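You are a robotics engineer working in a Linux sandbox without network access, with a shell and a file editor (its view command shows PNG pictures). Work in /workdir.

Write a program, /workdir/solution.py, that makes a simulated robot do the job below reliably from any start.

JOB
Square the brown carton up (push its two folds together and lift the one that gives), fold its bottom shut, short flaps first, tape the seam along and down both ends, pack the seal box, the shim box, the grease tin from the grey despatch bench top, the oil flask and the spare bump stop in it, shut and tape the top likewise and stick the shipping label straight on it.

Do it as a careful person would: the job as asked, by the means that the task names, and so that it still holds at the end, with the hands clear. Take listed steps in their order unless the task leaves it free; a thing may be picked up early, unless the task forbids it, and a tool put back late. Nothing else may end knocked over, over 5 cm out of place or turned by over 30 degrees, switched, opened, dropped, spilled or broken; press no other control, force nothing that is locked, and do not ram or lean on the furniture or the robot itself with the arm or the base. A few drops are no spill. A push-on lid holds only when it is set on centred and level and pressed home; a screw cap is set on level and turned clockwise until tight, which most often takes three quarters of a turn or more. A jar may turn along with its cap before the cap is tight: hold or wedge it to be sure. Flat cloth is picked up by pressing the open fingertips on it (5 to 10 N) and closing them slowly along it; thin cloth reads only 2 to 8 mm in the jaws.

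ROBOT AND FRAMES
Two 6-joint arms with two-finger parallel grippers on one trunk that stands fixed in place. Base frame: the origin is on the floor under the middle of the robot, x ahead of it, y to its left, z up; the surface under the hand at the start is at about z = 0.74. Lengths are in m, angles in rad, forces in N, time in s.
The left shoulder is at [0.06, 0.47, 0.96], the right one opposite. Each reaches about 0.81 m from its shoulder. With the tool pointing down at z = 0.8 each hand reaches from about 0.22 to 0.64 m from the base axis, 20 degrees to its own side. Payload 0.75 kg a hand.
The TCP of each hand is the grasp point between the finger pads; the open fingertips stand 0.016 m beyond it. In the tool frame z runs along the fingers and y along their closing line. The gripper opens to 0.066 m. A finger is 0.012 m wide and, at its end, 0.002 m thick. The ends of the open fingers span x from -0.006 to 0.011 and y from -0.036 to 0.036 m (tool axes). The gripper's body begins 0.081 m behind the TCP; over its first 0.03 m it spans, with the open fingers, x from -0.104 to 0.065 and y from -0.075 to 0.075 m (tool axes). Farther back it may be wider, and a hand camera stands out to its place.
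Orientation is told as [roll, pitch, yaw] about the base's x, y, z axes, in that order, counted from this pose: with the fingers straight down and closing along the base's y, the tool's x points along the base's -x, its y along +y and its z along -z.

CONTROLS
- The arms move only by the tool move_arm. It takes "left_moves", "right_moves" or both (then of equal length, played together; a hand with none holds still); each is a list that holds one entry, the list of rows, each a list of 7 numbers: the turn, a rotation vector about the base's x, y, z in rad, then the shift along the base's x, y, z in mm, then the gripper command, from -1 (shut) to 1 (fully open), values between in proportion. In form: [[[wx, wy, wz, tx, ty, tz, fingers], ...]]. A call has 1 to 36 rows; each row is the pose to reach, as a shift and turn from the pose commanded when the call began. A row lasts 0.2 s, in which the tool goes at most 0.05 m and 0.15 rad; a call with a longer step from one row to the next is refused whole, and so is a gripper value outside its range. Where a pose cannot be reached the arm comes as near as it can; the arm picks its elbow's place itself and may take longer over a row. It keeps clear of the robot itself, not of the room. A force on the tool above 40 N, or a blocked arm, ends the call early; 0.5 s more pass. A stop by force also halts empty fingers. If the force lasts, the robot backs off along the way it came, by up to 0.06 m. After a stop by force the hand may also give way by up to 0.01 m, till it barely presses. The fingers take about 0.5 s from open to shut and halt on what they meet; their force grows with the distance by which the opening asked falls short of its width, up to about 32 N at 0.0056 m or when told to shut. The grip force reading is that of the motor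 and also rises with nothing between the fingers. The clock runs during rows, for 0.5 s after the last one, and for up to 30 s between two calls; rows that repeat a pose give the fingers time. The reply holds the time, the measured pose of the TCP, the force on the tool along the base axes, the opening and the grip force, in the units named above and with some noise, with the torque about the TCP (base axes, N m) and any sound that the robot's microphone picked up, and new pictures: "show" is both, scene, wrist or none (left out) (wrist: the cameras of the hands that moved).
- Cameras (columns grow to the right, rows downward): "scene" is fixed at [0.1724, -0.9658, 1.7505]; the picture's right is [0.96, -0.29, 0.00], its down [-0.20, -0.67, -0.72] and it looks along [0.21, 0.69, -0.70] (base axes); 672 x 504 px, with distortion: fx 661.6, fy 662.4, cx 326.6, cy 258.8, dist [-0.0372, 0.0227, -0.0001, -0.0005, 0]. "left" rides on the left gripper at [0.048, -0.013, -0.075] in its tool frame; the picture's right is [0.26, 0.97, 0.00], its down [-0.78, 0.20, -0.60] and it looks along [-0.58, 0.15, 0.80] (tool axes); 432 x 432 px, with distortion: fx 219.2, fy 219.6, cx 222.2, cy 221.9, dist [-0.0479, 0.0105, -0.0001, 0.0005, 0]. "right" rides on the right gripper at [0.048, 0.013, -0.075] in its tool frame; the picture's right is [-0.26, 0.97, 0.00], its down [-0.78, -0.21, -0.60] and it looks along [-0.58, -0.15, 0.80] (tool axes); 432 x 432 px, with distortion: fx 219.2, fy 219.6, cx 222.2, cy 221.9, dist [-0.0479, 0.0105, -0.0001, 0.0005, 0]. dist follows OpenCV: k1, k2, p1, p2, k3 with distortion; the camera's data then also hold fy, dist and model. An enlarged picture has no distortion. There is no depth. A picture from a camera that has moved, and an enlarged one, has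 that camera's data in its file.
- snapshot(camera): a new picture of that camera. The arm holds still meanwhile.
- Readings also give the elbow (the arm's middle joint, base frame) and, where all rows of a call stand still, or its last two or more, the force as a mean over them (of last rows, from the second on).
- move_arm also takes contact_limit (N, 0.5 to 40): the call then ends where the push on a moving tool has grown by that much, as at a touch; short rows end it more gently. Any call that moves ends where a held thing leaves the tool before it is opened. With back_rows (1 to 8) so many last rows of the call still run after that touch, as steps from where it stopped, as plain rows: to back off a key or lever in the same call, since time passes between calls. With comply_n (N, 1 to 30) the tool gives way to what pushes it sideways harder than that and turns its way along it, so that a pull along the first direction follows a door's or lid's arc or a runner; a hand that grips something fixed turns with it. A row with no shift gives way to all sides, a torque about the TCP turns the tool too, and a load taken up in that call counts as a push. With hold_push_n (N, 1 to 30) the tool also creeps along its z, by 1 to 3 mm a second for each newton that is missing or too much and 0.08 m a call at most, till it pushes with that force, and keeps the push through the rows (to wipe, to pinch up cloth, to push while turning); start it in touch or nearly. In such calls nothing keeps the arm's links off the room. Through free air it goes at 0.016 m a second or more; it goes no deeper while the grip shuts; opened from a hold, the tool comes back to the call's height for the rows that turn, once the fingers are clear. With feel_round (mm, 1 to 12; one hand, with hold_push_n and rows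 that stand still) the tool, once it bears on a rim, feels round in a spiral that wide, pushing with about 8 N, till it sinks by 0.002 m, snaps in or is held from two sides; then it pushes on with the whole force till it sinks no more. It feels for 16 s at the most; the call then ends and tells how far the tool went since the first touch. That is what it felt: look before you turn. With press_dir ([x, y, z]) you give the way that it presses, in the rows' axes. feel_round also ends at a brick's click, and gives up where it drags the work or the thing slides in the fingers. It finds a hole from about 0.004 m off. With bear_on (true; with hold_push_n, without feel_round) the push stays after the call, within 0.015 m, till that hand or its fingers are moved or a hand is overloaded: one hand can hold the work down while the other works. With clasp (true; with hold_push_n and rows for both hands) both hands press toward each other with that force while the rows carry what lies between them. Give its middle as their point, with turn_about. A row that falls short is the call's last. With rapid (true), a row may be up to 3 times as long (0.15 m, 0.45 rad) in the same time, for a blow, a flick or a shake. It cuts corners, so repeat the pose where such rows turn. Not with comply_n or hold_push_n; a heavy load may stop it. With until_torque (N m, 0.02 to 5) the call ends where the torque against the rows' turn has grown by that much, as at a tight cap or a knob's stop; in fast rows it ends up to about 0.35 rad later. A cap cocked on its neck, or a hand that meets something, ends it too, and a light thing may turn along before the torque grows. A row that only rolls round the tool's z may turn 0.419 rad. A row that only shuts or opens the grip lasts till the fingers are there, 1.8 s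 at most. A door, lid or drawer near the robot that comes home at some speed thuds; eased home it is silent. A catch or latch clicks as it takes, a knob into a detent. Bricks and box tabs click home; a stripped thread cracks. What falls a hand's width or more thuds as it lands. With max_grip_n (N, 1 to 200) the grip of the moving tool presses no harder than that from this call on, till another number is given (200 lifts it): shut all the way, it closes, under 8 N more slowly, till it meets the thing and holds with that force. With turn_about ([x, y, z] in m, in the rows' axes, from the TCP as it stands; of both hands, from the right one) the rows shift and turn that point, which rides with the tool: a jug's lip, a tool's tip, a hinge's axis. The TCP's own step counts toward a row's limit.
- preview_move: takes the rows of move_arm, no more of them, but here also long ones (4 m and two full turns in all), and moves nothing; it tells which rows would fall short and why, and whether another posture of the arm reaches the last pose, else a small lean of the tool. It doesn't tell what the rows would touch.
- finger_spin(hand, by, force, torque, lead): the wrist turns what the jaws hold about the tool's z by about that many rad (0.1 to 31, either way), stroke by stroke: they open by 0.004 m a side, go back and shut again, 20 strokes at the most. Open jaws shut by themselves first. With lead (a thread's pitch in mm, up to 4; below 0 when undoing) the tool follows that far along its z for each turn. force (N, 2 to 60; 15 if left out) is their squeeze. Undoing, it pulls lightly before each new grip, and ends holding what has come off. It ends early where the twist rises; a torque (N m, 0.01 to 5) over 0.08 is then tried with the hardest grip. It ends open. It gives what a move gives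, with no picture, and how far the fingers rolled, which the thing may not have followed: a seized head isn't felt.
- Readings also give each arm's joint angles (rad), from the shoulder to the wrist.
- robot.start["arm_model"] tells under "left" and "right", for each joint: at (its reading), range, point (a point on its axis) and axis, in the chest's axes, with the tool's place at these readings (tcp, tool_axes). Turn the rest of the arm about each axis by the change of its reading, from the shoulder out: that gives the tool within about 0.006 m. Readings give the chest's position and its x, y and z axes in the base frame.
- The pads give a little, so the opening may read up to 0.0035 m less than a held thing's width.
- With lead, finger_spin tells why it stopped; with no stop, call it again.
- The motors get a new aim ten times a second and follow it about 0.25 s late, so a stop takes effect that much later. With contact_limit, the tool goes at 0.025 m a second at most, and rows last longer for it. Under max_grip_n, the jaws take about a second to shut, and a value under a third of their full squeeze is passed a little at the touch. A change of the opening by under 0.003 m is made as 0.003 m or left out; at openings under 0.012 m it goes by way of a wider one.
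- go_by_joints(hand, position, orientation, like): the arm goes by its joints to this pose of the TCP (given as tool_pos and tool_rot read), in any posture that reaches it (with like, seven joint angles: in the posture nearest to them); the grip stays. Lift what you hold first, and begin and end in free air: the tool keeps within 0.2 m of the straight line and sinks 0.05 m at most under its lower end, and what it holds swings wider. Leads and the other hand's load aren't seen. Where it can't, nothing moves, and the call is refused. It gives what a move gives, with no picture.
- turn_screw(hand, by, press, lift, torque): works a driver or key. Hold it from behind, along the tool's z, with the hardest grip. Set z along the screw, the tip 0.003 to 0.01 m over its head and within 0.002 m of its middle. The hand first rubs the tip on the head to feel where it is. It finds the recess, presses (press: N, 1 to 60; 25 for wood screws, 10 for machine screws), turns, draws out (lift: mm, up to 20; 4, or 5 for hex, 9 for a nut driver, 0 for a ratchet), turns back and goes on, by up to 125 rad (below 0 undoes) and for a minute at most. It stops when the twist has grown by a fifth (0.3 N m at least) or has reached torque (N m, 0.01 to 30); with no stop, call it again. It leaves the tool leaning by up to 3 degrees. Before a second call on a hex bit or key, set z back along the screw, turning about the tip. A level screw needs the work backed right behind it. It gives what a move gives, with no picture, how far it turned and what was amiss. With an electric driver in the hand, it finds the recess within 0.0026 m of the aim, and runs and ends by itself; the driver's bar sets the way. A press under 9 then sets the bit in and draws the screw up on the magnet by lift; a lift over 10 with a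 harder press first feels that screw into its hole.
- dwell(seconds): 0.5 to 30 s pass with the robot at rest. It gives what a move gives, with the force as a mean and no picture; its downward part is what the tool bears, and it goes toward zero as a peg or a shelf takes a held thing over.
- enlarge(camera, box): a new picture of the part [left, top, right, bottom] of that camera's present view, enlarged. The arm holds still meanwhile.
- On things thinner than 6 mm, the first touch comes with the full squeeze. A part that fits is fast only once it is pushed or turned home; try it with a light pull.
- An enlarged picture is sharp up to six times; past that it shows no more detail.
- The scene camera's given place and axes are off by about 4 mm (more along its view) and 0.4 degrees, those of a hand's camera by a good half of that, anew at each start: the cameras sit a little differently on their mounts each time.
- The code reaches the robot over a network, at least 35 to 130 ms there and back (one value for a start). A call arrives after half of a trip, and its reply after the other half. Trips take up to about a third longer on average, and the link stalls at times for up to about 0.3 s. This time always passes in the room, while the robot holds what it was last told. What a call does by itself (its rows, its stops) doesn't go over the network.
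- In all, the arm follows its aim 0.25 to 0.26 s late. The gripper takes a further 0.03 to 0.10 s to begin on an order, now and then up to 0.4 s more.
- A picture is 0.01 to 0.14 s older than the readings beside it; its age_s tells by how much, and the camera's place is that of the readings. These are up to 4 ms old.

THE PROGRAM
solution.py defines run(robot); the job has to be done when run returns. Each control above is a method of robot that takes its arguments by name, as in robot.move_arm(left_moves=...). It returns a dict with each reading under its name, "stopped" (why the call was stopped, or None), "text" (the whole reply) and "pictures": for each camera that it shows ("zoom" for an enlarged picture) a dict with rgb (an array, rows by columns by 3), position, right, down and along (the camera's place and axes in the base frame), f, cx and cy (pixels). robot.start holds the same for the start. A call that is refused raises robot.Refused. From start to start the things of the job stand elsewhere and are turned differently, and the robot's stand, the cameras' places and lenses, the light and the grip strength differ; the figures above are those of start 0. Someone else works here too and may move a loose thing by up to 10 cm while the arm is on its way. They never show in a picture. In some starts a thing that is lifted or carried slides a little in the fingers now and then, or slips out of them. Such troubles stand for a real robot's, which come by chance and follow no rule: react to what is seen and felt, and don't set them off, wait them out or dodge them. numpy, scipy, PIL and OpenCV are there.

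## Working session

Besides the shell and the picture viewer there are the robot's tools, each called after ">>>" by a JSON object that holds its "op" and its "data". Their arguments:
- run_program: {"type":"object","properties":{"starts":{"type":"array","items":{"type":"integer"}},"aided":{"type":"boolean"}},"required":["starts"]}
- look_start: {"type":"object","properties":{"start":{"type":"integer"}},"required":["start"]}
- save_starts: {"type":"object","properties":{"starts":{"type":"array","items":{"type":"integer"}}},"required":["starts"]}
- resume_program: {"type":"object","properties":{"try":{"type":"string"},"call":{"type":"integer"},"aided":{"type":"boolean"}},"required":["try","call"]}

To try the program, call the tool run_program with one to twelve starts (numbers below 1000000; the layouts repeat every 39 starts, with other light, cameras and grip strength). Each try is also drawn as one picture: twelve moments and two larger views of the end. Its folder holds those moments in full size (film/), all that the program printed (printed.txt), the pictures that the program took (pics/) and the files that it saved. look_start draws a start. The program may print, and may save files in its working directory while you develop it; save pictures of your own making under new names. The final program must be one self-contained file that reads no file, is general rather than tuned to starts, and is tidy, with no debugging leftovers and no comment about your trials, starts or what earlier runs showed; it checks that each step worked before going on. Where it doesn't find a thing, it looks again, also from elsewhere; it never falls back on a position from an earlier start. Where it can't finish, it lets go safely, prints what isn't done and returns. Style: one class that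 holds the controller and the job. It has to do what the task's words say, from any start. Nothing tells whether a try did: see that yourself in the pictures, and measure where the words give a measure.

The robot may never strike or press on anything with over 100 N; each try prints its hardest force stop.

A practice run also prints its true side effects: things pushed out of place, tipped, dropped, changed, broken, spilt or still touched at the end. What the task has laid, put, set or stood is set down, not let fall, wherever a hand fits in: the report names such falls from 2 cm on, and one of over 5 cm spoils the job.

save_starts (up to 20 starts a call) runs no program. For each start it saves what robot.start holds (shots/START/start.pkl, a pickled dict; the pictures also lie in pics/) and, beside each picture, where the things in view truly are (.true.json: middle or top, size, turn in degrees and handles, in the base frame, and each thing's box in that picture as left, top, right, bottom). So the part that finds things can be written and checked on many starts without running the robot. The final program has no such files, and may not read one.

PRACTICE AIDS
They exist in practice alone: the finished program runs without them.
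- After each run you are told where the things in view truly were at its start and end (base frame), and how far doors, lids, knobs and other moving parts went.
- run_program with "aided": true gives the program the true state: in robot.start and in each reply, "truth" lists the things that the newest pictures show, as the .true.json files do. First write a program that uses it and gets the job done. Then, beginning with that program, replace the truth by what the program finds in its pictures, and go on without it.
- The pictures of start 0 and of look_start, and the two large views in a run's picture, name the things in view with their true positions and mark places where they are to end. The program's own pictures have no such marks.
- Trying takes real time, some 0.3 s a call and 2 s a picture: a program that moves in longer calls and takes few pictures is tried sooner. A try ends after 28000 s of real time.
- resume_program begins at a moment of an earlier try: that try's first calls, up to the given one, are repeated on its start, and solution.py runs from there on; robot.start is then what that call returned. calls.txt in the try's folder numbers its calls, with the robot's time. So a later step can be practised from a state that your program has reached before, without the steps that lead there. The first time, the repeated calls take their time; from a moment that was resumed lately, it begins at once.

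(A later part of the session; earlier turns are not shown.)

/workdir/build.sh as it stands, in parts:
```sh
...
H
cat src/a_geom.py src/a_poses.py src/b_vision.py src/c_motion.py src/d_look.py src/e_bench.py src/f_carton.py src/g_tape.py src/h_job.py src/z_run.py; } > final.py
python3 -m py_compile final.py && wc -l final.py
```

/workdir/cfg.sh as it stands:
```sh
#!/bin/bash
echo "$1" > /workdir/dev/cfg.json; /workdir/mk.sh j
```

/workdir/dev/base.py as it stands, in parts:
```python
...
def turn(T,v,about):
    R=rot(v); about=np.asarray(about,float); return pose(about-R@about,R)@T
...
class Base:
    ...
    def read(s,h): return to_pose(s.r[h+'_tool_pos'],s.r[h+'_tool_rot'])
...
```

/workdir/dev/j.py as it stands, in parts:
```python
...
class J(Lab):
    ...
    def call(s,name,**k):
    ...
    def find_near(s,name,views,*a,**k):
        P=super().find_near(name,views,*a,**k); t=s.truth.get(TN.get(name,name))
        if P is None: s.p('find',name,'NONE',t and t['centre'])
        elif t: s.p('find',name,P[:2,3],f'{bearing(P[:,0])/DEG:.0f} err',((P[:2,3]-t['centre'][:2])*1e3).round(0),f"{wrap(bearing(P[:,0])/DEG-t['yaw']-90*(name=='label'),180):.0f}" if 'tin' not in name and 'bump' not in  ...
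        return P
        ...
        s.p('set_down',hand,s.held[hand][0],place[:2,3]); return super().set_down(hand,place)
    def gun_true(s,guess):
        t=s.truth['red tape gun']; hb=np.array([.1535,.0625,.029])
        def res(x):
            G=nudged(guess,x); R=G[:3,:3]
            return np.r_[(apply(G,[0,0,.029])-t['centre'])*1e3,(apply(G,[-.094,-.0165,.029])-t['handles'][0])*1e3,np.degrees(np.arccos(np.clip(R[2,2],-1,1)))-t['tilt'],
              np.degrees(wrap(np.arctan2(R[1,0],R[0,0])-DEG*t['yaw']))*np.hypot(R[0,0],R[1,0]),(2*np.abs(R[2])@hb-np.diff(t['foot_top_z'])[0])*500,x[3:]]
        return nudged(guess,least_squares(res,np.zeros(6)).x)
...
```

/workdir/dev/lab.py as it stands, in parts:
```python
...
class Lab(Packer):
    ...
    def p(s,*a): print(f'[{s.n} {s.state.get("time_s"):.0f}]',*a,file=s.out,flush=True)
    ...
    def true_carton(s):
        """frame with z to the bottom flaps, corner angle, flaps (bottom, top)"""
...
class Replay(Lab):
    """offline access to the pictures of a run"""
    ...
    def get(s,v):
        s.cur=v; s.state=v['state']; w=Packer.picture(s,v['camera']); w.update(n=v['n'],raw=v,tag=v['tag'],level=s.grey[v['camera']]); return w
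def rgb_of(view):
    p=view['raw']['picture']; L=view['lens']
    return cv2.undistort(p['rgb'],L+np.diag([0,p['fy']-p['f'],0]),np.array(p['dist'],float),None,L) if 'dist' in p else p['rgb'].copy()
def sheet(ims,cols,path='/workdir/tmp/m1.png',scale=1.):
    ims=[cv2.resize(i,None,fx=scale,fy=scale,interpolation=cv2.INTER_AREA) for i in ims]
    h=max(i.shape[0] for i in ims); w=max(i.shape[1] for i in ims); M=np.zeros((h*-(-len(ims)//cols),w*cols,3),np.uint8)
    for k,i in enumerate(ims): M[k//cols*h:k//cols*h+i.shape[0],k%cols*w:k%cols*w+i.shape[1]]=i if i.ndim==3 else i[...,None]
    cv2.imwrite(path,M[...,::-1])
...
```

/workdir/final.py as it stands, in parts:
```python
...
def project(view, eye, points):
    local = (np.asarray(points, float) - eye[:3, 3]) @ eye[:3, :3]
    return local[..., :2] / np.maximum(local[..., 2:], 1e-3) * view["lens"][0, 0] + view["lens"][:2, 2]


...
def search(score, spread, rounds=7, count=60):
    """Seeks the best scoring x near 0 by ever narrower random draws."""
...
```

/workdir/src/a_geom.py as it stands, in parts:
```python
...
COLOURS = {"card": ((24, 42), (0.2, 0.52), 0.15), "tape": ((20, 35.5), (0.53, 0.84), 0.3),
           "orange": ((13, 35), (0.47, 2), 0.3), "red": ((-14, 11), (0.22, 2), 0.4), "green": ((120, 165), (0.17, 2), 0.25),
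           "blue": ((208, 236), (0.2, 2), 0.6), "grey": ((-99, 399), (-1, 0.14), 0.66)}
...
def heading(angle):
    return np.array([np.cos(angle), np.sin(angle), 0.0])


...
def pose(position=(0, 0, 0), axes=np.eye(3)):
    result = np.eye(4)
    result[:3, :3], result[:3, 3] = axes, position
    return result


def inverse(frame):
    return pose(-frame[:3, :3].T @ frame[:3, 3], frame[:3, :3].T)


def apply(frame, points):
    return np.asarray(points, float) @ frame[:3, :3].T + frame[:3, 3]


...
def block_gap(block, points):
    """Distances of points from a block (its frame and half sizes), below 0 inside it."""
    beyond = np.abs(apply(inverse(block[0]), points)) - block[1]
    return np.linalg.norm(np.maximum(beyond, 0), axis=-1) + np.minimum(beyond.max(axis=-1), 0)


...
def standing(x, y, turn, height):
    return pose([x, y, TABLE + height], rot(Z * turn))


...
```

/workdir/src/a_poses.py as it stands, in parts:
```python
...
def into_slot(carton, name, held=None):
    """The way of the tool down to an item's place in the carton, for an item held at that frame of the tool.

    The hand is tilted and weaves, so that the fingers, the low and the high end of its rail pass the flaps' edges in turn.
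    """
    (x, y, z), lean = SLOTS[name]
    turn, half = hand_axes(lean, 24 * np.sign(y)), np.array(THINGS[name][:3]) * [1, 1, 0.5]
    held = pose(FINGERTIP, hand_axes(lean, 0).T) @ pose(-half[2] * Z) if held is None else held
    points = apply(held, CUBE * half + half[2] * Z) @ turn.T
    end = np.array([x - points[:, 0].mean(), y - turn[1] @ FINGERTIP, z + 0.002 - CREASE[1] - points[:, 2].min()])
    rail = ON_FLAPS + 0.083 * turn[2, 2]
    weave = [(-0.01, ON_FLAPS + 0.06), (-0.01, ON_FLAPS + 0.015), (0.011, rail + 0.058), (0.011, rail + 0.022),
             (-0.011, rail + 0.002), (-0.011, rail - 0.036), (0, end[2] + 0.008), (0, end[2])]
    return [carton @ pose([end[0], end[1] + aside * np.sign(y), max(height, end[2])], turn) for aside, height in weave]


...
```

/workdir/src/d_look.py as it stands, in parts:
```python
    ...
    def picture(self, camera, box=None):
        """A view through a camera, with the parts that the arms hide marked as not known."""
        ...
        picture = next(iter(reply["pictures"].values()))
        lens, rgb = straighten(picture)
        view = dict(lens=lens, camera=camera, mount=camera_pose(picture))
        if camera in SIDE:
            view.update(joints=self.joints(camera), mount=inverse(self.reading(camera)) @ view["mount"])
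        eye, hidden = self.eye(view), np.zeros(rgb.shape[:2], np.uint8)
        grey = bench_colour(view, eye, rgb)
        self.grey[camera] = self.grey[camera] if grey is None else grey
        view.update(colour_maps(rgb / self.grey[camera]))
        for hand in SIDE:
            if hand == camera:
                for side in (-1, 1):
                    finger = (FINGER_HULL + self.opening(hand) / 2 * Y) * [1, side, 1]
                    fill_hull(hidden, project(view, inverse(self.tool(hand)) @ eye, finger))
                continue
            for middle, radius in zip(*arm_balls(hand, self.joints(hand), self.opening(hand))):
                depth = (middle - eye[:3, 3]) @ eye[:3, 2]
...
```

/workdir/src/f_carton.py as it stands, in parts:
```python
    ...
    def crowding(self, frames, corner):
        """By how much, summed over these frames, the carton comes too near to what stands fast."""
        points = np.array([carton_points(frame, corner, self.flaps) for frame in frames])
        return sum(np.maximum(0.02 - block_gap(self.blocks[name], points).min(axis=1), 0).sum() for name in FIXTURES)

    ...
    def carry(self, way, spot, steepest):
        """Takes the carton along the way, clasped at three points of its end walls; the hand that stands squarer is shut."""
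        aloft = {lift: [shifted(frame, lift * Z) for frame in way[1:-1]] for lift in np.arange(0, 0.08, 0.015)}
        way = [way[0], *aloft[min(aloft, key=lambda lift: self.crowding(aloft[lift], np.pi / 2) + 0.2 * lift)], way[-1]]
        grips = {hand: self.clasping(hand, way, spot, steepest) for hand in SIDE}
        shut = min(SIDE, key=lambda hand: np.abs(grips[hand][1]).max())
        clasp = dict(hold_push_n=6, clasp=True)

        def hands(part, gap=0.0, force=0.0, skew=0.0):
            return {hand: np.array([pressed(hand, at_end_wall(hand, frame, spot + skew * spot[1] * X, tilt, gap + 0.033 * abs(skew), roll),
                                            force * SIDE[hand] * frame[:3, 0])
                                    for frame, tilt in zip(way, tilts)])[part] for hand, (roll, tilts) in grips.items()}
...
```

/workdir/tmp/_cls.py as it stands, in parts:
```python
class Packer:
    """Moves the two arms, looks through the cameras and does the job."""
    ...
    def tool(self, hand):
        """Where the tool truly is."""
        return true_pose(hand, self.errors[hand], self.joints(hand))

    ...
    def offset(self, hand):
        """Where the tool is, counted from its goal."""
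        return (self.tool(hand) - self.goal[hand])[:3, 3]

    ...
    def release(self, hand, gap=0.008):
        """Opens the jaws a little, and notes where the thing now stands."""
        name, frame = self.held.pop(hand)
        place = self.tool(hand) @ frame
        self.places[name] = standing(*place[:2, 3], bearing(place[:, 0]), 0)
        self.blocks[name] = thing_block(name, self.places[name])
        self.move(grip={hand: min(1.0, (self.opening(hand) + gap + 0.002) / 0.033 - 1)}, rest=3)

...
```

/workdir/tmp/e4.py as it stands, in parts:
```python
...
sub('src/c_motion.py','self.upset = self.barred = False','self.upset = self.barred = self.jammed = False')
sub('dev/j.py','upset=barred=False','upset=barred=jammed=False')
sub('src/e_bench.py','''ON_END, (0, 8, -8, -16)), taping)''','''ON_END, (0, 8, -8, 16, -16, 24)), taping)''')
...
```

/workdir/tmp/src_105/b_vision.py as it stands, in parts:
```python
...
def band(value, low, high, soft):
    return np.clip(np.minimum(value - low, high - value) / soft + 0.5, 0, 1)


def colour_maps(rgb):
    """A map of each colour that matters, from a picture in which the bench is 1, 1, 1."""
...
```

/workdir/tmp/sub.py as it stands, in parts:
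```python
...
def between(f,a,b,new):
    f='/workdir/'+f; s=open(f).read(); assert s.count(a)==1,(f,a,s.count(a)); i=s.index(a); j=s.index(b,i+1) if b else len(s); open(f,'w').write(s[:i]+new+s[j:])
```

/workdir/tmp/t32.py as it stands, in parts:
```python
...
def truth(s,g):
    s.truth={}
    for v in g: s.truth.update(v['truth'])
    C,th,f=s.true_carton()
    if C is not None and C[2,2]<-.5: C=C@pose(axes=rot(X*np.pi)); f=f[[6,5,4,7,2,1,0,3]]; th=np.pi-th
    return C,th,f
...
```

View /workdir/tmp/m1.png

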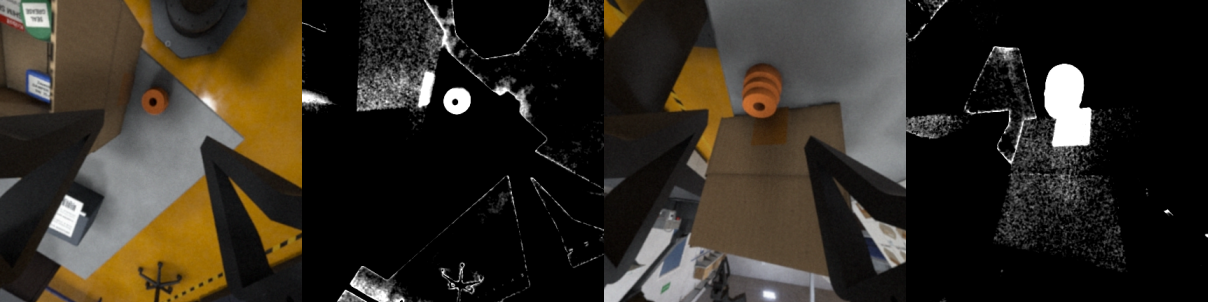

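>>> {"op": "resume_program", "data": {"try": "109_start10", "call": 320, "aided": true}}

```text
start 10: the program ran to its end; ended at 582 s after 38 calls; force stops 0; side effects: none; picture: runs/110_start10/film.png
truly, at the start (base frame, m): brown carton middle [0.333, -0.234, 0.742], turned -80.0 degrees; seal box middle [0.242, 0.132, 0.756], turned -160.0 degrees; brown carton inside top [0.289, -0.241, 0.828], turned -80.0 degrees; shim box middle [0.345, -0.036, 0.751], turned -68.0 degrees; grease tin middle [0.538, -0.109, 0.753], turned 70.0 degrees; oil flask middle [0.335, 0.212, 0.755], turned 178.0 degrees; spare bump stop middle [0.382, 0.117, 0.76], turned 4.0 degrees; shipping label middle [0.474, 0.017, 0.815], turned -75.0 degrees; label feeder middle [0.499, 0.024, 0.777], turned -75.0 degrees; brown carton left wall middle [0.327, -0.199, 0.749], turned to 2.0 degrees (shut 90.0, open 0.0); brown carton back wall middle [0.362, -0.401, 0.752], turned to 178.0 degrees (shut 90.0, open 0.0); brown carton front bottom flap middle [0.24, -0.25, 0.742], turned to 0.0 degrees (shut 90.0, open 0.0); brown carton front top flap middle [0.425, -0.218, 0.742], turned to 0.0 degrees (shut 90.0, open 0.0); brown carton left bottom flap middle [0.238, -0.214, 0.749], turned to 0.0 degrees (shut 90.0, open 0.0); brown carton left top flap middle [0.415, -0.184, 0.749], turned to 0.0 degrees (shut 90.0, open 0.0); brown carton back bottom flap middle [0.269, -0.417, 0.752], turned to 0.0 degrees (shut 90.0, open 0.0)
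truly, at the end (base frame, m): brown carton middle [0.217, -0.081, 0.876], turned -82.0 degrees; brown carton inside top [0.303, -0.069, 0.921], turned -82.0 degrees; shim box middle [0.521, 0.161, 0.751], turned -34.0 degrees; grease tin middle [0.236, 0.121, 0.753], turned 73.0 degrees; oil flask middle [0.423, 0.239, 0.755], turned 143.0 degrees; spare bump stop middle [0.415, 0.138, 0.76], turned -31.0 degrees; shipping label middle [0.474, 0.017, 0.815], turned -75.0 degrees; brown carton left bottom flap middle [0.286, 0.051, 0.966], turned to 0.1 degrees (shut 90.0, open 0.0); brown carton left wall middle [0.286, 0.051, 0.876], turned to 89.7 degrees (shut 90.0, open 0.0); brown carton right bottom flap middle [0.32, -0.19, 0.966], turned to -0.0 degrees (shut 90.0, open 0.0); brown carton left top flap middle [0.286, 0.051, 0.787], turned to 0.1 degrees (shut 90.0, open 0.0); brown carton back bottom flap middle [0.389, -0.058, 0.97], turned to 0.2 degrees (shut 90.0, open 0.0); red tape gun middle [0.368, -0.6, 0.769], turned 21.0 degrees; brown carton front bottom flap middle [0.217, -0.081, 0.97], turned to -0.4 degrees (shut 90.0, open 0.0); brown carton right wall middle [0.32, -0.19, 0.876], turned to 89.7 degrees (shut 90.0, open 0.0); brown carton back wall middle [0.389, -0.058, 0.876], turned to 90.3 degrees (shut 90.0, open 0.0)
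truly, parts that move: brown carton left wall turns from 90 (shut) to 0 (open) degrees: 2 at the start, 2 to 135 on the way, 89.7 at the end; brown carton back wall turns from 90 (shut) to 0 (open) degrees: 178 at the start, 45 to 178 on the way, 90.3 at the end; brown carton front bottom flap turns from 90 (shut) to 0 (open) degrees: 0 at the start, -0.4 to 0.3 on the way, -0.4 at the end; brown carton front top flap turns from 90 (shut) to 0 (open) degrees: 0 at the start, 0 to 0.4 on the way, 0.4 at the end; brown carton left bottom flap turns from 90 (shut) to 0 (open) degrees: 0 at the start, 0 to 0.1 on the way, 0.1 at the end; brown carton left top flap turns from 90 (shut) to 0 (open) degrees: 0 at the start, 0 to 0.1 on the way, 0.1 at the end; brown carton back bottom flap turns from 90 (shut) to 0 (open) degrees: 0 at the start, 0 to 0.3 on the way, 0.2 at the end; brown carton right wall turns from 90 (shut) to 0 (open) degrees: 2 at the start, 2 to 135 on the way, 89.7 at the end
```

```bash
cd /workdir && grep -E "film|tips" runs/110_start10/log.txt | cut -c1-150 | paste - - | sed 's/\[[0-9]* [0-9]*\] *//g; s/b\[.*\] t\[[^]]*\]//' ; sed -n 1,75p src/b_vision.py
```

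```text
film TRUE [ 0.331 -0.263  0.828] -86.5 z [-1.   -0.06 -0.  ] th93 	tips [-136.   28.   24.] [136.  28.  24.]
film TRUE [ 0.331 -0.263  0.828] -86.5 z [-1.   -0.06 -0.  ] th93 	tips [-128.   29.   23.] [128.  27.  24.]
film TRUE [ 0.331 -0.263  0.829] -86.1 z [-1.   -0.07 -0.  ] th90 	tips [-123.   29.   28.] [125.  27.  25.]
film TRUE [ 0.331 -0.263  0.829] -86.3 z [-1.   -0.06 -0.  ] th90 	tips [-123.   29.   28.] [125.  27.  25.]
film TRUE [ 0.331 -0.264  0.877] -86.3 z [-1.   -0.06  0.  ] th89 	tips [-123.   30.   28.] [125.  27.  25.]
film TRUE [ 0.324 -0.231  0.912] -85.0 z [-0.98 -0.08  0.19] th90 	tips [-123.   30.   28.] [125.  26.  22.]
film TRUE [ 0.32  -0.198  0.934] -84.0 z [-0.9  -0.09  0.44] th90 	tips [-123.   29.   28.] [124.  26.  22.]
film TRUE [ 0.316 -0.166  0.947] -83.2 z [-0.75 -0.08  0.65] th90 	tips [-123.   29.   27.] [124.  25.  21.]
film TRUE [ 0.312 -0.134  0.95 ] -82.4 z [-0.56 -0.06  0.83] th89 	tips [-122.   29.   26.] [124.  25.  20.]
film TRUE [ 0.309 -0.102  0.942] -81.9 z [-0.34 -0.03  0.94] th89 	tips [-123.   29.   25.] [124.  25.  19.]
film TRUE [ 0.305 -0.07   0.923] -81.2 z [-0.08  0.    1.  ] th89 	tips [-123.   29.   25.] [124.  25.  18.]
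film TRUE [ 0.306 -0.069  0.877] -81.7 z [-0.    0.01  1.  ] th89 	tips [-123.   29.   24.] [124.  25.  18.]
film TRUE [ 0.303 -0.069  0.876] -82.0 z [-0. -0.  1.] th90 	tips [-150.   37.   22.] [154.  32.  19.]


# ---------------------------------------------------------------- pictures


def arm_foot(hand, errors):
    return shifted(turned(np.eye(4), errors[6:9], shoulder(hand)), errors[9:12])


def true_pose(hand, errors, joints):
    """True tool pose for joint readings. Errors: six joint offsets, the arm's turn and shift, its camera's."""
    return arm_foot(hand, errors) @ forward(hand, joints + errors[:6])


def camera_pose(picture):
    left, _, right = np.linalg.svd(np.array([picture["right"], picture["down"], picture["along"]], float).T)
    return pose(picture["position"], left @ right)


def straighten(picture):
    """The picture's lens matrix and its colours, free of distortion."""
    lens = np.array([[picture["f"], 0, picture["cx"]], [0, picture["f"], picture["cy"]], [0, 0, 1]])
    rgb = picture["rgb"]
    if "dist" in picture:
        real = lens + np.diag([0, picture["fy"] - picture["f"], 0])
        rgb = cv2.undistort(rgb, real, np.array(picture["dist"], float), None, lens)
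    return lens, cv2.GaussianBlur(rgb.astype(np.float32), (0, 0), 0.7)


def bench_colour(view, eye, rgb):
    """The colour of the grey bench in this view, or None if too little of it shows."""
    pixels = np.round(project(view, eye, level_grid((0.25, -0.75), (0.53, 0.35), 0.006, TABLE).reshape(-1, 3)))
    columns, rows = pixels[((pixels >= 0) & (pixels < rgb.shape[1::-1])).all(axis=1)].astype(int).T
    colours = rgb[rows, columns]
    colours = colours[(colours.min(axis=1) > np.maximum(0.75 * colours.max(axis=1), 60)) & (colours[:, 2] > 0.95 * colours[:, 0])]
    if len(colours) < 200:
        return None
    return np.median(colours[colours[:, 1] > 0.7 * np.percentile(colours[:, 1], 80)], axis=0)


def band(value, low, high, soft):
    return np.clip(np.minimum(value - low, high - value) / soft + 0.5, 0, 1)


def colour_maps(rgb):
    """A map of each colour that matters, from a picture in which the bench is 1, 1, 1."""
    hue, saturation, value = np.moveaxis(cv2.cvtColor(rgb, cv2.COLOR_RGB2HSV), 2, 0)
    hue = (hue + 60) % 360 - 60
    maps = {name: band(hue, *hues, 5) * band(saturation, *saturations, 0.1) * band(value, dark, 9, 0.15)
            for name, (hues, saturations, dark) in COLOURS.items()}
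    return dict(maps, value=value, saturation=saturation, warmth=rgb[..., 0] - rgb[..., 2], dark=band(value, -1, 0.6, 0.3),
                light=np.log(np.clip(cv2.morphologyEx(rgb.min(axis=2), cv2.MORPH_CLOSE, np.ones((5, 5))), 0.7, 1.5)))


def level_grid(low, high, step, height):
    """Points on a level plane; rows run along x and columns along y."""
    return np.stack(np.meshgrid(*[np.arange(a, b, step) for a, b in zip(low, high)], [height], indexing="ij"), -1)[:, :, 0]


def project(view, eye, points):
    local = (np.asarray(points, float) - eye[:3, 3]) @ eye[:3, :3]
    return local[..., :2] / np.maximum(local[..., 2:], 1e-3) * view["lens"][0, 0] + view["lens"][:2, 2]


def sample(image, pixels):
    return map_coordinates(image, [pixels[..., 1], pixels[..., 0]], order=1)


def fill_hull(mask, pixels):
    cv2.fillConvexPoly(mask, cv2.convexHull(np.round(np.clip(pixels, -9000, 9000) * 16).astype(np.int32)), 1, shift=4)


def silhouette(view, eye, boxes):
    mask = np.zeros(view["value"].shape, np.uint8)
    for pixels in project(view, eye, corners(boxes)):
```

```bash
cd /workdir && cat > tmp/t45.py <<'E'
import sys; sys.path.insert(0,'/workdir/dev')
from j import *
for run in sys.argv[1:]:
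    s=Replay(run); A=[];B=[]
    log=open(s.dir+'/log.txt').read().split('\n'); ns=[int(l[1:].split()[0]) for l in log if 'find spare' in l and 'NONE' not in l]
    def hsv(w,P):
        im=cv2.GaussianBlur(rgb_of(w).astype(np.float32),(0,0),.7)/w['level']; u=project(w,s.eye(w),P); u=u[((u>2)&(u<im.shape[1::-1]-np.array(3))).all(1)]
        if len(u)<len(P): return None
        h=cv2.cvtColor(im,cv2.COLOR_RGB2HSV); return np.median(h[u[:,1].astype(int),u[:,0].astype(int)],0)
    for v in s.saved:
        if v['n'] in ns and v['camera']!='scene' and 'spare bump stop' in v['truth']:
            w=s.get(v); l=[l for l in log if l.startswith(f"[{v['n']} ") and 'find spare' in l][0]
            c=np.array([float(a) for a in l.split('stop [')[1].split(']')[0].split()]+[TABLE+.04])
            r=hsv(w,c+.013*np.array([heading(a) for a in np.arange(8)*.785]))
            if r is not None: A.append(r)
        if v['tag']=='tape' and v['camera']!='scene':
            w=s.get(v); im=cv2.GaussianBlur(rgb_of(w).astype(np.float32),(0,0),.7)/w['level']; h=cv2.cvtColor(im,cv2.COLOR_RGB2HSV)
            m=(w['tape']>.9); m[:,:150]=0; m[:,300:]=0; m[250:]=0
            if m.sum()>200: B.append(np.r_[np.percentile(h[m][:,0],[10,50]),np.median(h[m][:,1]),np.percentile(h[m][:,2],[10,90])])
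    print(run,'bump',np.min(A,0).round(2),np.max(A,0).round(2),'tape',np.min(B,0).round(2),np.max(B,0).round(2))
E
python3 tmp/t45.py 109_start25 109_start13 109_start17 109_start29 109_start37 109_start15 109_start4 108_start5 108_start7 108_start11 108_start21 107_start0 107_start16 107_start19 107_start20
```

```text
109_start25 bump [22.72  0.7   0.98] [25.81  0.81  1.82] tape [29.   31.27  0.66  0.53  1.28] [30.   31.81  0.72  0.99  1.61]
109_start13 bump [22.57  0.77  0.86] [23.46  0.8   1.42] tape [28.94 30.27  0.69  0.49  1.33] [30.15 31.31  0.7   0.87  1.36]
109_start17 bump [23.11  0.69  1.17] [26.99  0.77  1.8 ] tape [29.07 31.5   0.67  0.48  1.29] [30.66 32.53  0.72  0.76  1.36]
109_start29 bump [23.37  0.68  0.98] [27.02  0.77  1.71] tape [29.69 31.26  0.66  0.57  1.31] [30.85 32.41  0.73  0.8   1.45]
109_start37 bump [22.79  0.76  1.1 ] [24.27  0.78  1.57] tape [28.86 30.27  0.67  0.51  1.31] [30.54 31.93  0.72  0.84  1.35]
109_start15 bump [22.71  0.75  1.11] [24.93  0.77  1.89] tape [28.76 30.05  0.67  0.51  1.32] [30.68 31.37  0.72  0.89  1.47]
109_start4 bump [22.98  0.76  1.46] [24.37  0.77  2.25] tape [29.43 30.47  0.71  0.42  1.22] [30.03 31.08  0.71  0.85  1.31]
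108_start5 bump [22.77  0.75  1.22] [25.16  0.77  1.63] tape [29.25 30.73  0.67  0.49  1.28] [30.02 31.61  0.71  0.79  1.36]
108_start7 bump [22.82  0.73  1.07] [25.92  0.76  1.67] tape [29.31 31.53  0.69  0.48  1.32] [30.21 31.77  0.71  0.85  1.36]
108_start11 bump [23.16  0.74  1.14] [25.98  0.77  1.5 ] tape [29.52 30.64  0.67  0.5   1.32] [30.91 31.62  0.72  0.86  1.46]
108_start21 bump [23.31  0.75  1.04] [25.74  0.77  1.77] tape [29.47 30.54  0.68  0.5   1.29] [30.55 31.63  0.71  0.86  1.42]
107_start0 bump [22.66  0.75  1.11] [24.76  0.77  1.61] tape [29.26 30.94  0.69  0.47  1.28] [30.88 31.72  0.72  0.8   1.31]
107_start16 bump [22.7   0.76  1.18] [24.41  0.77  1.68] tape [29.22 30.56  0.7   0.47  1.29] [30.35 31.22  0.72  0.8   1.37]
107_start19 bump [23.75  0.63  1.04] [31.04  0.75  1.73] tape [27.21 29.69  0.65  0.47  1.28] [30.9  32.34  0.7   0.85  1.33]
107_start20 bump [22.56  0.67  0.93] [25.24  0.77  1.64] tape [29.5  31.41  0.69  0.45  1.27] [30.44 31.84  0.72  0.78  1.34]
```

```bash
cd /workdir && python3 - <<'E'
import sys; sys.path.insert(0,'tmp'); from sub import *
sub('src/b_vision.py','''def colour_maps(rgb):
    """A map of each colour that matters, from a picture in which the bench is 1, 1, 1."""
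    hue, saturation, value = np.moveaxis(cv2.cvtColor(rgb, cv2.COLOR_RGB2HSV), 2, 0)
    hue = (hue + 60) % 360 - 60
''','''def colour_maps(picture, grey):
    """A map of each colour that matters, taken against the bench's grey; overexposed reds look too yellow."""
    rgb = picture / grey
    hue, saturation, value = np.moveaxis(cv2.cvtColor(rgb, cv2.COLOR_RGB2HSV), 2, 0)
    hue = (hue + 60) % 360 - 60 - 5 * band(picture[..., 0], 249, 999, 8)
''')
sub('src/d_look.py','colour_maps(rgb / self.grey[camera])','colour_maps(rgb, self.grey[camera])')
sub('src/a_geom.py','"orange": ((13, 35), (0.47, 2), 0.3)','"orange": ((13, 28.5), (0.47, 2), 0.3)')
sub('src/f_carton.py','np.maximum(0.02 - block_gap(self.blocks[name], points).min(axis=1), 0)','np.maximum(0.03 - block_gap(self.blocks[name], points).min(axis=1), 0)')
sub('src/f_carton.py','+ 0.2 * lift)','+ 0.1 * lift)')
E
cat > tmp/t46.py <<'E'
import sys; sys.path.insert(0,'/workdir/dev')
from j import *
import lab
sc=[]; old=lab.match
def m(*a):
    r=old(*a); sc.append(r[0]); return r
lab.match=m
for run in sys.argv[1:]:
    s=Replay(run); out=[]
    log=open(s.dir+'/log.txt').read().split('\n'); ns=[int(l[1:].split()[0]) for l in log if 'find spare' in l and 'NONE' not in l]
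    for v in [v for v in s.saved if v['n'] in ns and v['camera']!='scene' and 'spare bump stop' in v['truth']][:9]:
        w=s.get(v); c=np.array(v['truth']['spare bump stop']['centre']); P=Packer.find_near(s,'spare bump stop',[w],standing(c[0],c[1],0,0),.03,least=0)
        out.append(f"{np.linalg.norm(P[:2,3]-c[:2])*1e3:.0f}/{sc[-1]:.2f}")
    print(run,*out)
E
python3 tmp/t46.py 109_start25 109_start13 109_start17 109_start29 109_start37 109_start15 109_start4 108_start5 108_start7 108_start11 107_start0  107_start19 107_start20
```

```text
109_start25 6/1.01 9/0.94 9/0.95 15/0.73 6/1.21 3/0.82 3/0.90 3/0.79 3/0.90
109_start13 4/1.24 5/1.08 5/1.09 5/0.94
109_start17 8/1.21 9/0.89 9/0.97 8/0.93 9/1.03 6/0.85 6/0.97 6/0.89
109_start29 5/1.16 6/1.06 6/1.09 5/1.02 3/1.07 3/0.89 4/0.98 4/0.98
109_start37 2/1.22 2/1.04 2/1.05 1/0.95 2/1.24 4/1.01 4/1.08 4/0.96
109_start15 3/1.17 3/0.97 3/1.00 3/0.96 3/1.20 6/0.97 6/1.00 5/0.97
109_start4 3/1.19 3/1.05 3/1.06 3/0.97 3/1.22 3/0.86 3/0.84 2/0.94
108_start5 4/1.22 5/1.05 5/1.06 6/0.98 4/1.23 1/1.00 2/1.07 2/0.97
108_start7 1/1.25 8/0.91 7/0.92 8/0.92 4/1.14 2/0.97 2/0.97 2/0.88
108_start11 3/1.22 2/1.05 2/1.07 2/0.97
107_start0 6/1.18 3/1.00 2/0.99 1/0.82 5/1.18 8/1.01 8/1.07 8/0.92
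107_start19 8/1.05 9/0.90 8/0.90 7/0.77 11/1.07 8/1.07 8/1.09 6/1.04
107_start20 5/1.22 8/0.98 9/0.99 11/0.83 2/1.07 1/1.01 2/1.04 2/0.89 3/1.17
```

```bash
cd /workdir && cat > tmp/t47.py <<'E'
import sys; sys.path.insert(0,'/workdir/dev')
from j import *
import re
ims=[]
for run in sys.argv[1:]:
    s=Replay(run); log=open(s.dir+'/log.txt').read(); n=int(re.search(r'CK spare (\d+)',log).group(1))
    V=[v for v in s.saved if v['n']<n and v['camera']=='left'][-1]; ims.append(cv2.resize(rgb_of(s.get(V))[20:300,80:360],(280,280)))
    s.truth={}
    for v in s.saved:
        if n-6<v['n']<n+22: s.truth.update(v['truth'])
    C,_,_=s.true_carton()
    if C[2,2]<0: C=C@pose(axes=rot(X*np.pi))
    if C[1,0]>0: C=C@pose(axes=rot(Z*np.pi))
    print(run,*[f"{k[:4]} {((apply(inverse(C),s.truth[k]['centre'])+[0,0,.047])*1e3).round(0)} t{s.truth[k]['tilt']:.0f}" for k in SLOTS if k in s.truth])
sheet(ims,4)
E
python3 tmp/t47.py 109_start37 109_start13 109_start4 109_start17 109_start29 109_start15 108_start5 108_start7
```

```text
109_start37 seal [ -5. -48.  16.] t3 shim [ 82. -40.  12.] t0 grea [ -0. -45.  45.] t3 oil  [ 3. 51. 16.] t3 spar [-3. 55. 50.] t3
109_start13 seal [ -3. -45.  16.] t3 shim [ 81. -47.  13.] t0 grea [ -0. -45.  45.] t3 oil  [ 7. 47. 15.] t3 spar [ 5. 49. 50.] t3
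109_start4 seal [ -4. -49.  16.] t3 shim [ 77. -39.  12.] t0 grea [  0. -45.  45.] t3 oil  [-0. 49. 14.] t3 spar [ 9. 50. 49.] t3
109_start17 seal [ -2. -49.  16.] t3 shim [ 82. -41.  12.] t0 grea [  3. -55.  44.] t3 oil  [ 3. 47. 15.] t3 spar [10. 60. 50.] t3
109_start29 seal [ -4. -41.  16.] t3 shim [ 79. -41.  12.] t0 grea [ -2. -51.  45.] t3 oil  [ 3. 47. 16.] t3 spar [-1. 51. 51.] t3
109_start15 seal [ -1. -45.  16.] t3 shim [ 82. -44.  12.] t0 grea [  2. -45.  44.] t3 oil  [ 0. 50. 15.] t3 spar [ 1. 46. 51.] t3
108_start5 seal [ -1. -48.  17.] t3 shim [ 84. -42.  13.] t0 grea [  2. -47.  46.] t3 oil  [ 3. 48. 15.] t3 spar [-1. 51. 49.] t3
108_start7 seal [ -4. -47.  16.] t3 shim [ 84. -42.  12.] t0 grea [ 11. -55.  44.] t3 oil  [ 2. 46. 16.] t3 spar [ 3. 51. 51.] t3
```

View /workdir/tmp/m1.png

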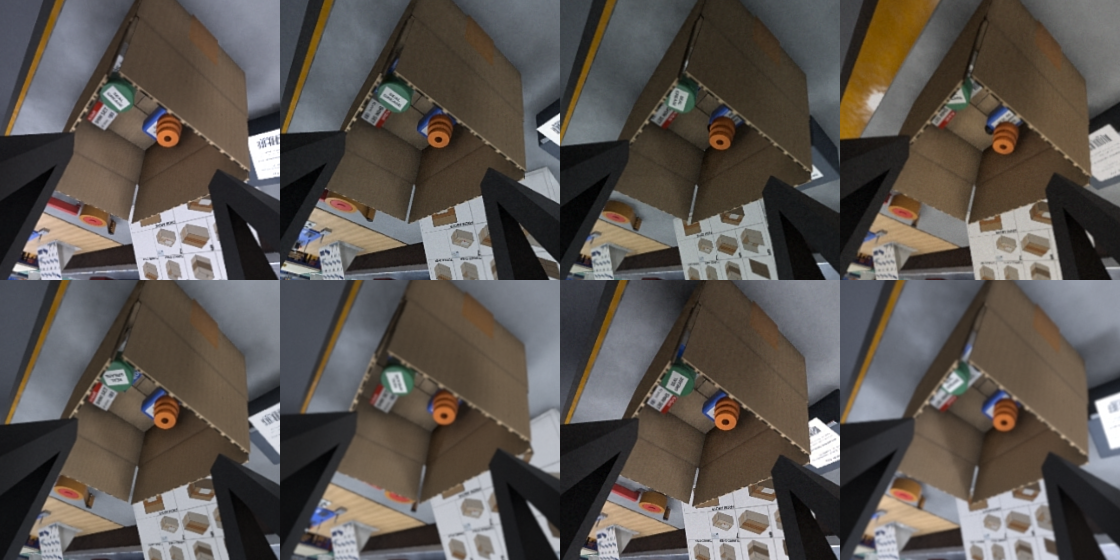

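```bash
cd /workdir && python3 - <<'E'
import sys; sys.path.insert(0,'tmp'); from sub import *
between('src/a_poses.py','''    points = apply(held, CUBE * half + half[2] * Z) @ turn.T''','''    rail = ON_FLAPS''','''    middle = turn @ apply(held, half[2] * Z)
    end = np.array([x - middle[0], y - turn[1] @ FINGERTIP, z - CREASE[1] + half @ [0, 0.4, 0.91] - middle[2]])
''')
sub('dev/j.py','''    def gun_true(s,guess):''','''    def release(s,hand,*a):
        n=s.held[hand][0]
        if n in SLOTS and not a and 'carton' in s.blocks and s.tool(hand)[2,3]<.85 and s.flaps[4]>1:
            s.truth.pop(n,0); s.call('snapshot',camera='left'); t=s.truth.get(n)
            if t: s.p('DROP',n[:4],f"{(t['centre'][2]-TABLE-.0075-SLOTS[n][0][2]-THINGS[n][2]/2)*1e3:.0f} t{t['tilt']:.0f} e{s.offset(hand)[2]*1e3:.0f}")
        return super().release(hand,*a)
    def gun_true(s,guess):''')
E
./cfg.sh '{"fatal":6,"rolls":0}'; grep -B3 -A2 "RECOVER row 3" runs/109_start25/log.txt | cut -c1-220
```

```text
[321 576] text heard: rip, rip
[322 578] text heard: snap
[323 581] text right hand out of reach, approached as far as the arm can: row 11 (row 11: the arm is stretched; short by 0.006 m and 0.0 rad)
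[327 590] RECOVER row 3 (right hand): the force on the tool passed its limit at 40 N  ['seal', 'return_gun', 'travel', 'move', 'play']
[327 590] L [0.261 0.241 1.062] e[0. 0. 0.] F[-2  2 -2] o0.0658 R [0.235 0.104 1.093] e[0. 0. 0.] F[ -2 -12  -9] o0.0221
[343 623] locate [ 0.415 -0.047] -36 err [-5. -0.  0.  0.] moved [-0.  0.  0.] th 88/88 [90 88 90 87] [90 95 90 90  1  0  1  0]
```

```bash
cd /workdir && cat build.sh; ./build.sh; wc final.py; awk 'length>130' final.py | wc -l;  awk 'length>140' final.py | wc -l; awk 'length>150' final.py | wc -l; python3 - <<'E'
import ast,re
t=open('/workdir/final.py').read(); T=ast.parse(t)
names=[n.name for n in ast.walk(T) if isinstance(n,ast.FunctionDef)]+[x.id for n in T.body if isinstance(n,ast.Assign) for a in n.targets for x in ast.walk(a) if isinstance(x,ast.Name)]
names+=[a.asname or a.name for n in T.body if isinstance(n,(ast.Import,ast.ImportFrom)) for a in n.names]
print('unused',[n for n in set(names) if len(re.findall(r'\b'+n+r'\b',t))<2])
for f in ast.walk(T):
    if isinstance(f,ast.FunctionDef):
        st={x.id for x in ast.walk(f) if isinstance(x,ast.Name) and isinstance(x.ctx,ast.Store)}|{a.arg for a in f.args.args}
        ld={x.id for x in ast.walk(f) if isinstance(x,ast.Name) and isinstance(x.ctx,ast.Load)}
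        if st-ld-{'_','self'}: print(f.name,st-ld-{'_','self'})
at=set(re.findall(r'self\.(\w+)',t)); print([a for a in at if len(re.findall(r'\b'+a+r'\b',t))<2])
E
sed -n 76,245p src/b_vision.py
```

```text
#!/bin/bash
cd /workdir
{ cat <<'H'
"""Squares up a flat carton, tapes its bottom, packs five things in it, tapes its top and labels it."""

H
cat src/a_geom.py src/a_poses.py src/b_vision.py src/c_motion.py src/d_look.py src/e_bench.py src/f_carton.py src/g_tape.py src/h_job.py src/z_run.py; } > final.py
python3 -m py_compile final.py && wc -l final.py
2111 final.py
  2111  13964 114324 final.py
36
8
3
unused ['__init__']
fit_shape {'total'}
contrast {'total'}
[]
    for pixels in project(view, eye, corners(boxes)):
        fill_hull(mask, pixels)
    return mask


def box_points(boxes, which, spots):
    middles, turns, halves = boxes
    return middles[which] + np.einsum("ni,nij->nj", spots * halves[which], turns[which])


def outline(view, eye, boxes):
    """Points on the boxes' edges that lie on their common outline: boxes, spots, pixels and normals."""
    which, spots, runs = [], [], []
    for k, half in enumerate(boxes[2]):
        for axis in np.nonzero(half > 0.004)[0]:
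            steps = (np.arange(int(half[axis] / 0.005) + 1) + 0.5) / (int(half[axis] / 0.005) + 1) * 2 - 1
            for corner in CUBE[CUBE[:, axis] > 0]:
                spots.append(np.where(np.arange(3) == axis, steps[:, None], corner))
                which += [k] * len(steps)
                runs += [boxes[1][k, axis]] * len(steps)
    which, spots, runs = np.array(which), np.concatenate(spots), np.array(runs)
    points = box_points(boxes, which, spots)
    pixels = project(view, eye, points)
    normals = (project(view, eye, points + 1e-3 * runs) - pixels)[:, ::-1] * [1, -1]
    normals /= np.linalg.norm(normals, axis=1)[:, None] + 1e-9
    beyond = np.einsum("nci,ni->nc", project(view, eye, corners(boxes))[which] - pixels[:, None], normals)
    normals *= -np.sign(beyond.mean(axis=1))[:, None]
    keep = (np.minimum(beyond.max(axis=1), -beyond.min(axis=1)) < 0.01) & ((points - eye[:3, 3]) @ eye[:3, 2] > 0.03)
    mask = silhouette(view, eye, boxes).astype(np.float32)
    for off in (2, 4):
        keep &= sample(mask, pixels + off * normals) < 0.3
    keep &= sample(view["known"], pixels) > 0.99
    return which[keep], spots[keep], pixels[keep], normals[keep]


def warm_edges(view, pixels, normals, reach):
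    """How far along each normal, within reach, a warm colour ends; NaN where it does not."""
    steps = np.arange(-reach - 3, reach + 3.1, 0.5)
    line = pixels[:, None] + normals[:, None] * steps[:, None]
    warmth, known = sample(view["warmth"], line), sample(view["known"], line) > 0.99
    fall = warmth[:, 4:-8] - warmth[:, 8:-4]
    fall *= known[:, :-12] & known[:, 12:] & (warmth[:, :-12] > 0.1) & (warmth[:, 12:] < 0.5 * warmth[:, :-12])
    weighted = fall / np.maximum(warmth[:, :-12], 0.2) / (1 + 0.7 * (steps[6:-6] / reach) ** 2)
    best = np.clip(weighted.argmax(axis=1), 1, fall.shape[1] - 2)
    before, peak, after = (fall[np.arange(len(best)), best + k] for k in (-1, 0, 1))
    offset = steps[6:-6][best] + np.clip(0.25 * (before - after) / np.minimum(before - 2 * peak + after, -1e-6), -1, 1)
    return np.where((peak > 0.04) & (before > 0) & (after > 0), offset, np.nan)


def fit_outline(views, scene, spread, reaches, start=None):
    """Fits a warm coloured thing's outline to views. scene(x) gives its boxes and the cameras' poses.

    Returns x, whose parts lie about 0 by spread, and the share of the visible outline that fits.
    """
    x, spread = np.zeros(len(spread)) if start is None else np.array(start, float), np.array(spread, float)
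    for reach in reaches:
        (boxes, eyes), edges, count = scene(x), [], 0
        for view, eye in zip(views, eyes):
            which, spots, pixels, normals = outline(view, eye, boxes)
            scale = view["lens"][0, 0] / np.linalg.norm(boxes[0].mean(axis=0) - eye[:3, 3])
            offsets = warm_edges(view, pixels, normals, max(2.0, round(reach * scale)))
            found = np.isfinite(offsets)
            edges.append((which[found], spots[found], (pixels + normals * offsets[:, None])[found], normals[found], scale))
            count += len(found)

        def misfit(guess):
            boxes, eyes = scene(guess)
            return np.concatenate([((project(view, eye, box_points(boxes, which, spots)) - pixels) * normals).sum(axis=1) / scale
                                   for view, eye, (which, spots, pixels, normals, scale) in zip(views, eyes, edges)])

        for _ in range(3):
            gaps = misfit(x)
            slopes = np.array([misfit(x + step) - gaps for step in np.diag(1e-3 * spread)]).T / 1e-3
            weights = 1 / (1 + (4 * gaps / reach) ** 2) / (0.6 * reach) ** 2
            normal = slopes.T @ (weights[:, None] * slopes) + np.eye(len(x))
            x -= spread * np.linalg.solve(normal, slopes.T @ (weights * gaps) + x / spread)
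    return x, np.sum(np.abs(misfit(x)) < 0.002) / max(count, 20)


def search(score, spread, rounds=7, count=60):
    """Seeks the best scoring x near 0 by ever narrower random draws."""
    chance, x, spread = np.random.default_rng(0), np.zeros(len(spread)), np.array(spread, float)
    for _ in range(rounds):
        draws = np.r_[[x], x + spread * chance.normal(size=(count, len(x)))]
        best = draws[np.argsort([-score(draw) for draw in draws])[:count // 6]]
        x, spread = best.mean(axis=0), 0.3 * spread + 0.7 * best.std(axis=0)
    return x


def fit_shape(views, eyes, boxes, colours, spread):
    """Finds x so that boxes(x) fit a thing of these colours in the views.

    Gives x and how much more of that colour lies just inside their outline than just outside it, 1 at best.
    """
    middle = boxes(np.zeros(len(spread)))[0].mean(axis=0)
    scales = [np.linalg.norm(eye[:3, 3] - middle) / view["lens"][0, 0] for view, eye in zip(views, eyes)]
    paints = [np.minimum(sum(view[colour] for colour in colours), 1) for view in views]
    areas = [view["known"] * scale**2 for view, scale in zip(views, scales)]
    worth = [(paint - 0.5) * area for paint, area in zip(paints, areas)]

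    def cover(x):
        shape = boxes(x)
        return sum(cv2.sumElems(part * silhouette(view, eye, shape))[0] for view, eye, part in zip(views, eyes, worth))

    def contrast(x):
        sums = np.full((2, 2), 1e-6)
        for view, eye, scale, paint, area in zip(views, eyes, scales, paints, areas):
            mask = silhouette(view, eye, boxes(x))
            for total, side in zip(sums, (mask, 1 - mask)):
                rim = np.abs(cv2.distanceTransform(side, cv2.DIST_L2, 3) * scale - 0.009) < 0.006
                total += (paint * area)[rim].sum(), area[rim].sum()
        return sums[0, 0] / sums[0, 1] - sums[1, 0] / sums[1, 1]

    fits = [fit_outline(views, lambda x: (boxes(x), eyes), spread, (0.02, 0.01, 0.005, 0.003), start)
            for start in (None, search(cover, spread))]
    return max(((x, contrast(x), share) for x, share in fits), key=lambda fit: fit[1] + fit[2])[:2]


def camera_shift(views):
    """How far a hand's camera sits from its given place, judged by the open fingertips in its views."""
    value, mount = np.median([view["value"] for view in views], axis=0), np.mean([view["mount"] for view in views], axis=0)
    offsets = np.array([-4, -2, -1, 1, 2, 4])

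    def contrast(shift):
        total = 0
        for side in (-1, 1):
            ends = project(views[0], shifted(mount, shift), FINGER_EDGES * [1, side, 1])
            for start, end in zip(ends, ends[1:]):
                across = offsets[:, None, None] * side * unit((end - start)[::-1] * [-1, 1])
                total += np.sum(sample(value, np.linspace(start, end, 12)[1:-1] + across).T / offsets)
        return total

    return search(contrast, [0.003] * 3, rounds=10)


def from_above(views, eyes, names, height, low, high, step):
    """The views' mean of each named map on a level plane, the plane's points and how well each is seen."""
    grid = level_grid(low, high, step, height)
    sums, total = np.zeros((len(names), *grid.shape[:2]), np.float32), np.zeros(grid.shape[:2], np.float32)
    for view, eye in zip(views, eyes):
        pixels = project(view, eye, grid).astype(np.float32)
        distance = np.linalg.norm(grid - eye[:3, 3], axis=2)
        weight = cv2.remap(view["known"], pixels, None, cv2.INTER_LINEAR) * ((eye[2, 3] - height) / distance) ** 4
        weight *= np.minimum(view["lens"][0, 0] / distance / 1000, 1.5) ** 2
        sums += [weight * cv2.remap(view[name], pixels, None, cv2.INTER_LINEAR) for name in names]
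        total += weight
    return dict(zip(names, sums / (total + 1e-4))), grid, total


def patch(shape, points):
    """Which points lie in a disc or a rectangle."""
    local = points - shape[:2]
    return np.linalg.norm(local, axis=-1) < shape[2] if len(shape) == 3 else (np.abs(local) < shape[2:]).all(axis=-1)


def match(maps, grid, pattern, angles):
    """The best place for a pattern in maps from above: its score and its frame."""
    step = grid[1, 0, 0] - grid[0, 0, 0]
    size = max(np.linalg.norm(shape[:2]) + np.linalg.norm(shape[2:]) for _, _, shape, *_ in pattern)
    line = step * np.arange(-int(size / step), int(size / step) + 1)
    best = -np.inf, None
    for angle in angles:
        points = np.stack(np.meshgrid(line, line, indexing="ij"), -1) @ rot(Z * angle)[:2, :2]
        kernels = {}
        for name, weight, shape, *holes in pattern:
            part = patch(np.array(shape), points) & ~np.any([patch(np.array(hole), points) for hole in holes], axis=0)
            kernels[name] = kernels.get(name, 0) + weight * part / part.sum()
        score = sum(cv2.filter2D(maps[name], -1, kernel, borderType=cv2.BORDER_REPLICATE) for name, kernel in kernels.items())
        if score.max() > best[0]:
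            best = score.max(), pose(grid[np.unravel_index(score.argmax(), score.shape)], rot(Z * angle))
```

```bash
cd /workdir && cat build.sh && cat cfg.sh && wc -l src/*.py dev/j.py && awk 'length > 125 {print FILENAME": "FNR": "length}' src/*.py | wc -l
```

```text
#!/bin/bash
cd /workdir
{ cat <<'H'
"""Squares up a flat carton, tapes its bottom, packs five things in it, tapes its top and labels it."""

H
cat src/a_geom.py src/a_poses.py src/b_vision.py src/c_motion.py src/d_look.py src/e_bench.py src/f_carton.py src/g_tape.py src/h_job.py src/z_run.py; } > final.py
python3 -m py_compile final.py && wc -l final.py
#!/bin/bash
echo "$1" > /workdir/dev/cfg.json; /workdir/mk.sh j
   371 src/a_geom.py
   244 src/a_poses.py
   246 src/b_vision.py
   194 src/c_motion.py
   198 src/d_look.py
   249 src/e_bench.py
   287 src/f_carton.py
   142 src/g_tape.py
   174 src/h_job.py
     4 src/z_run.py
   109 dev/j.py
  2218 total
64
```

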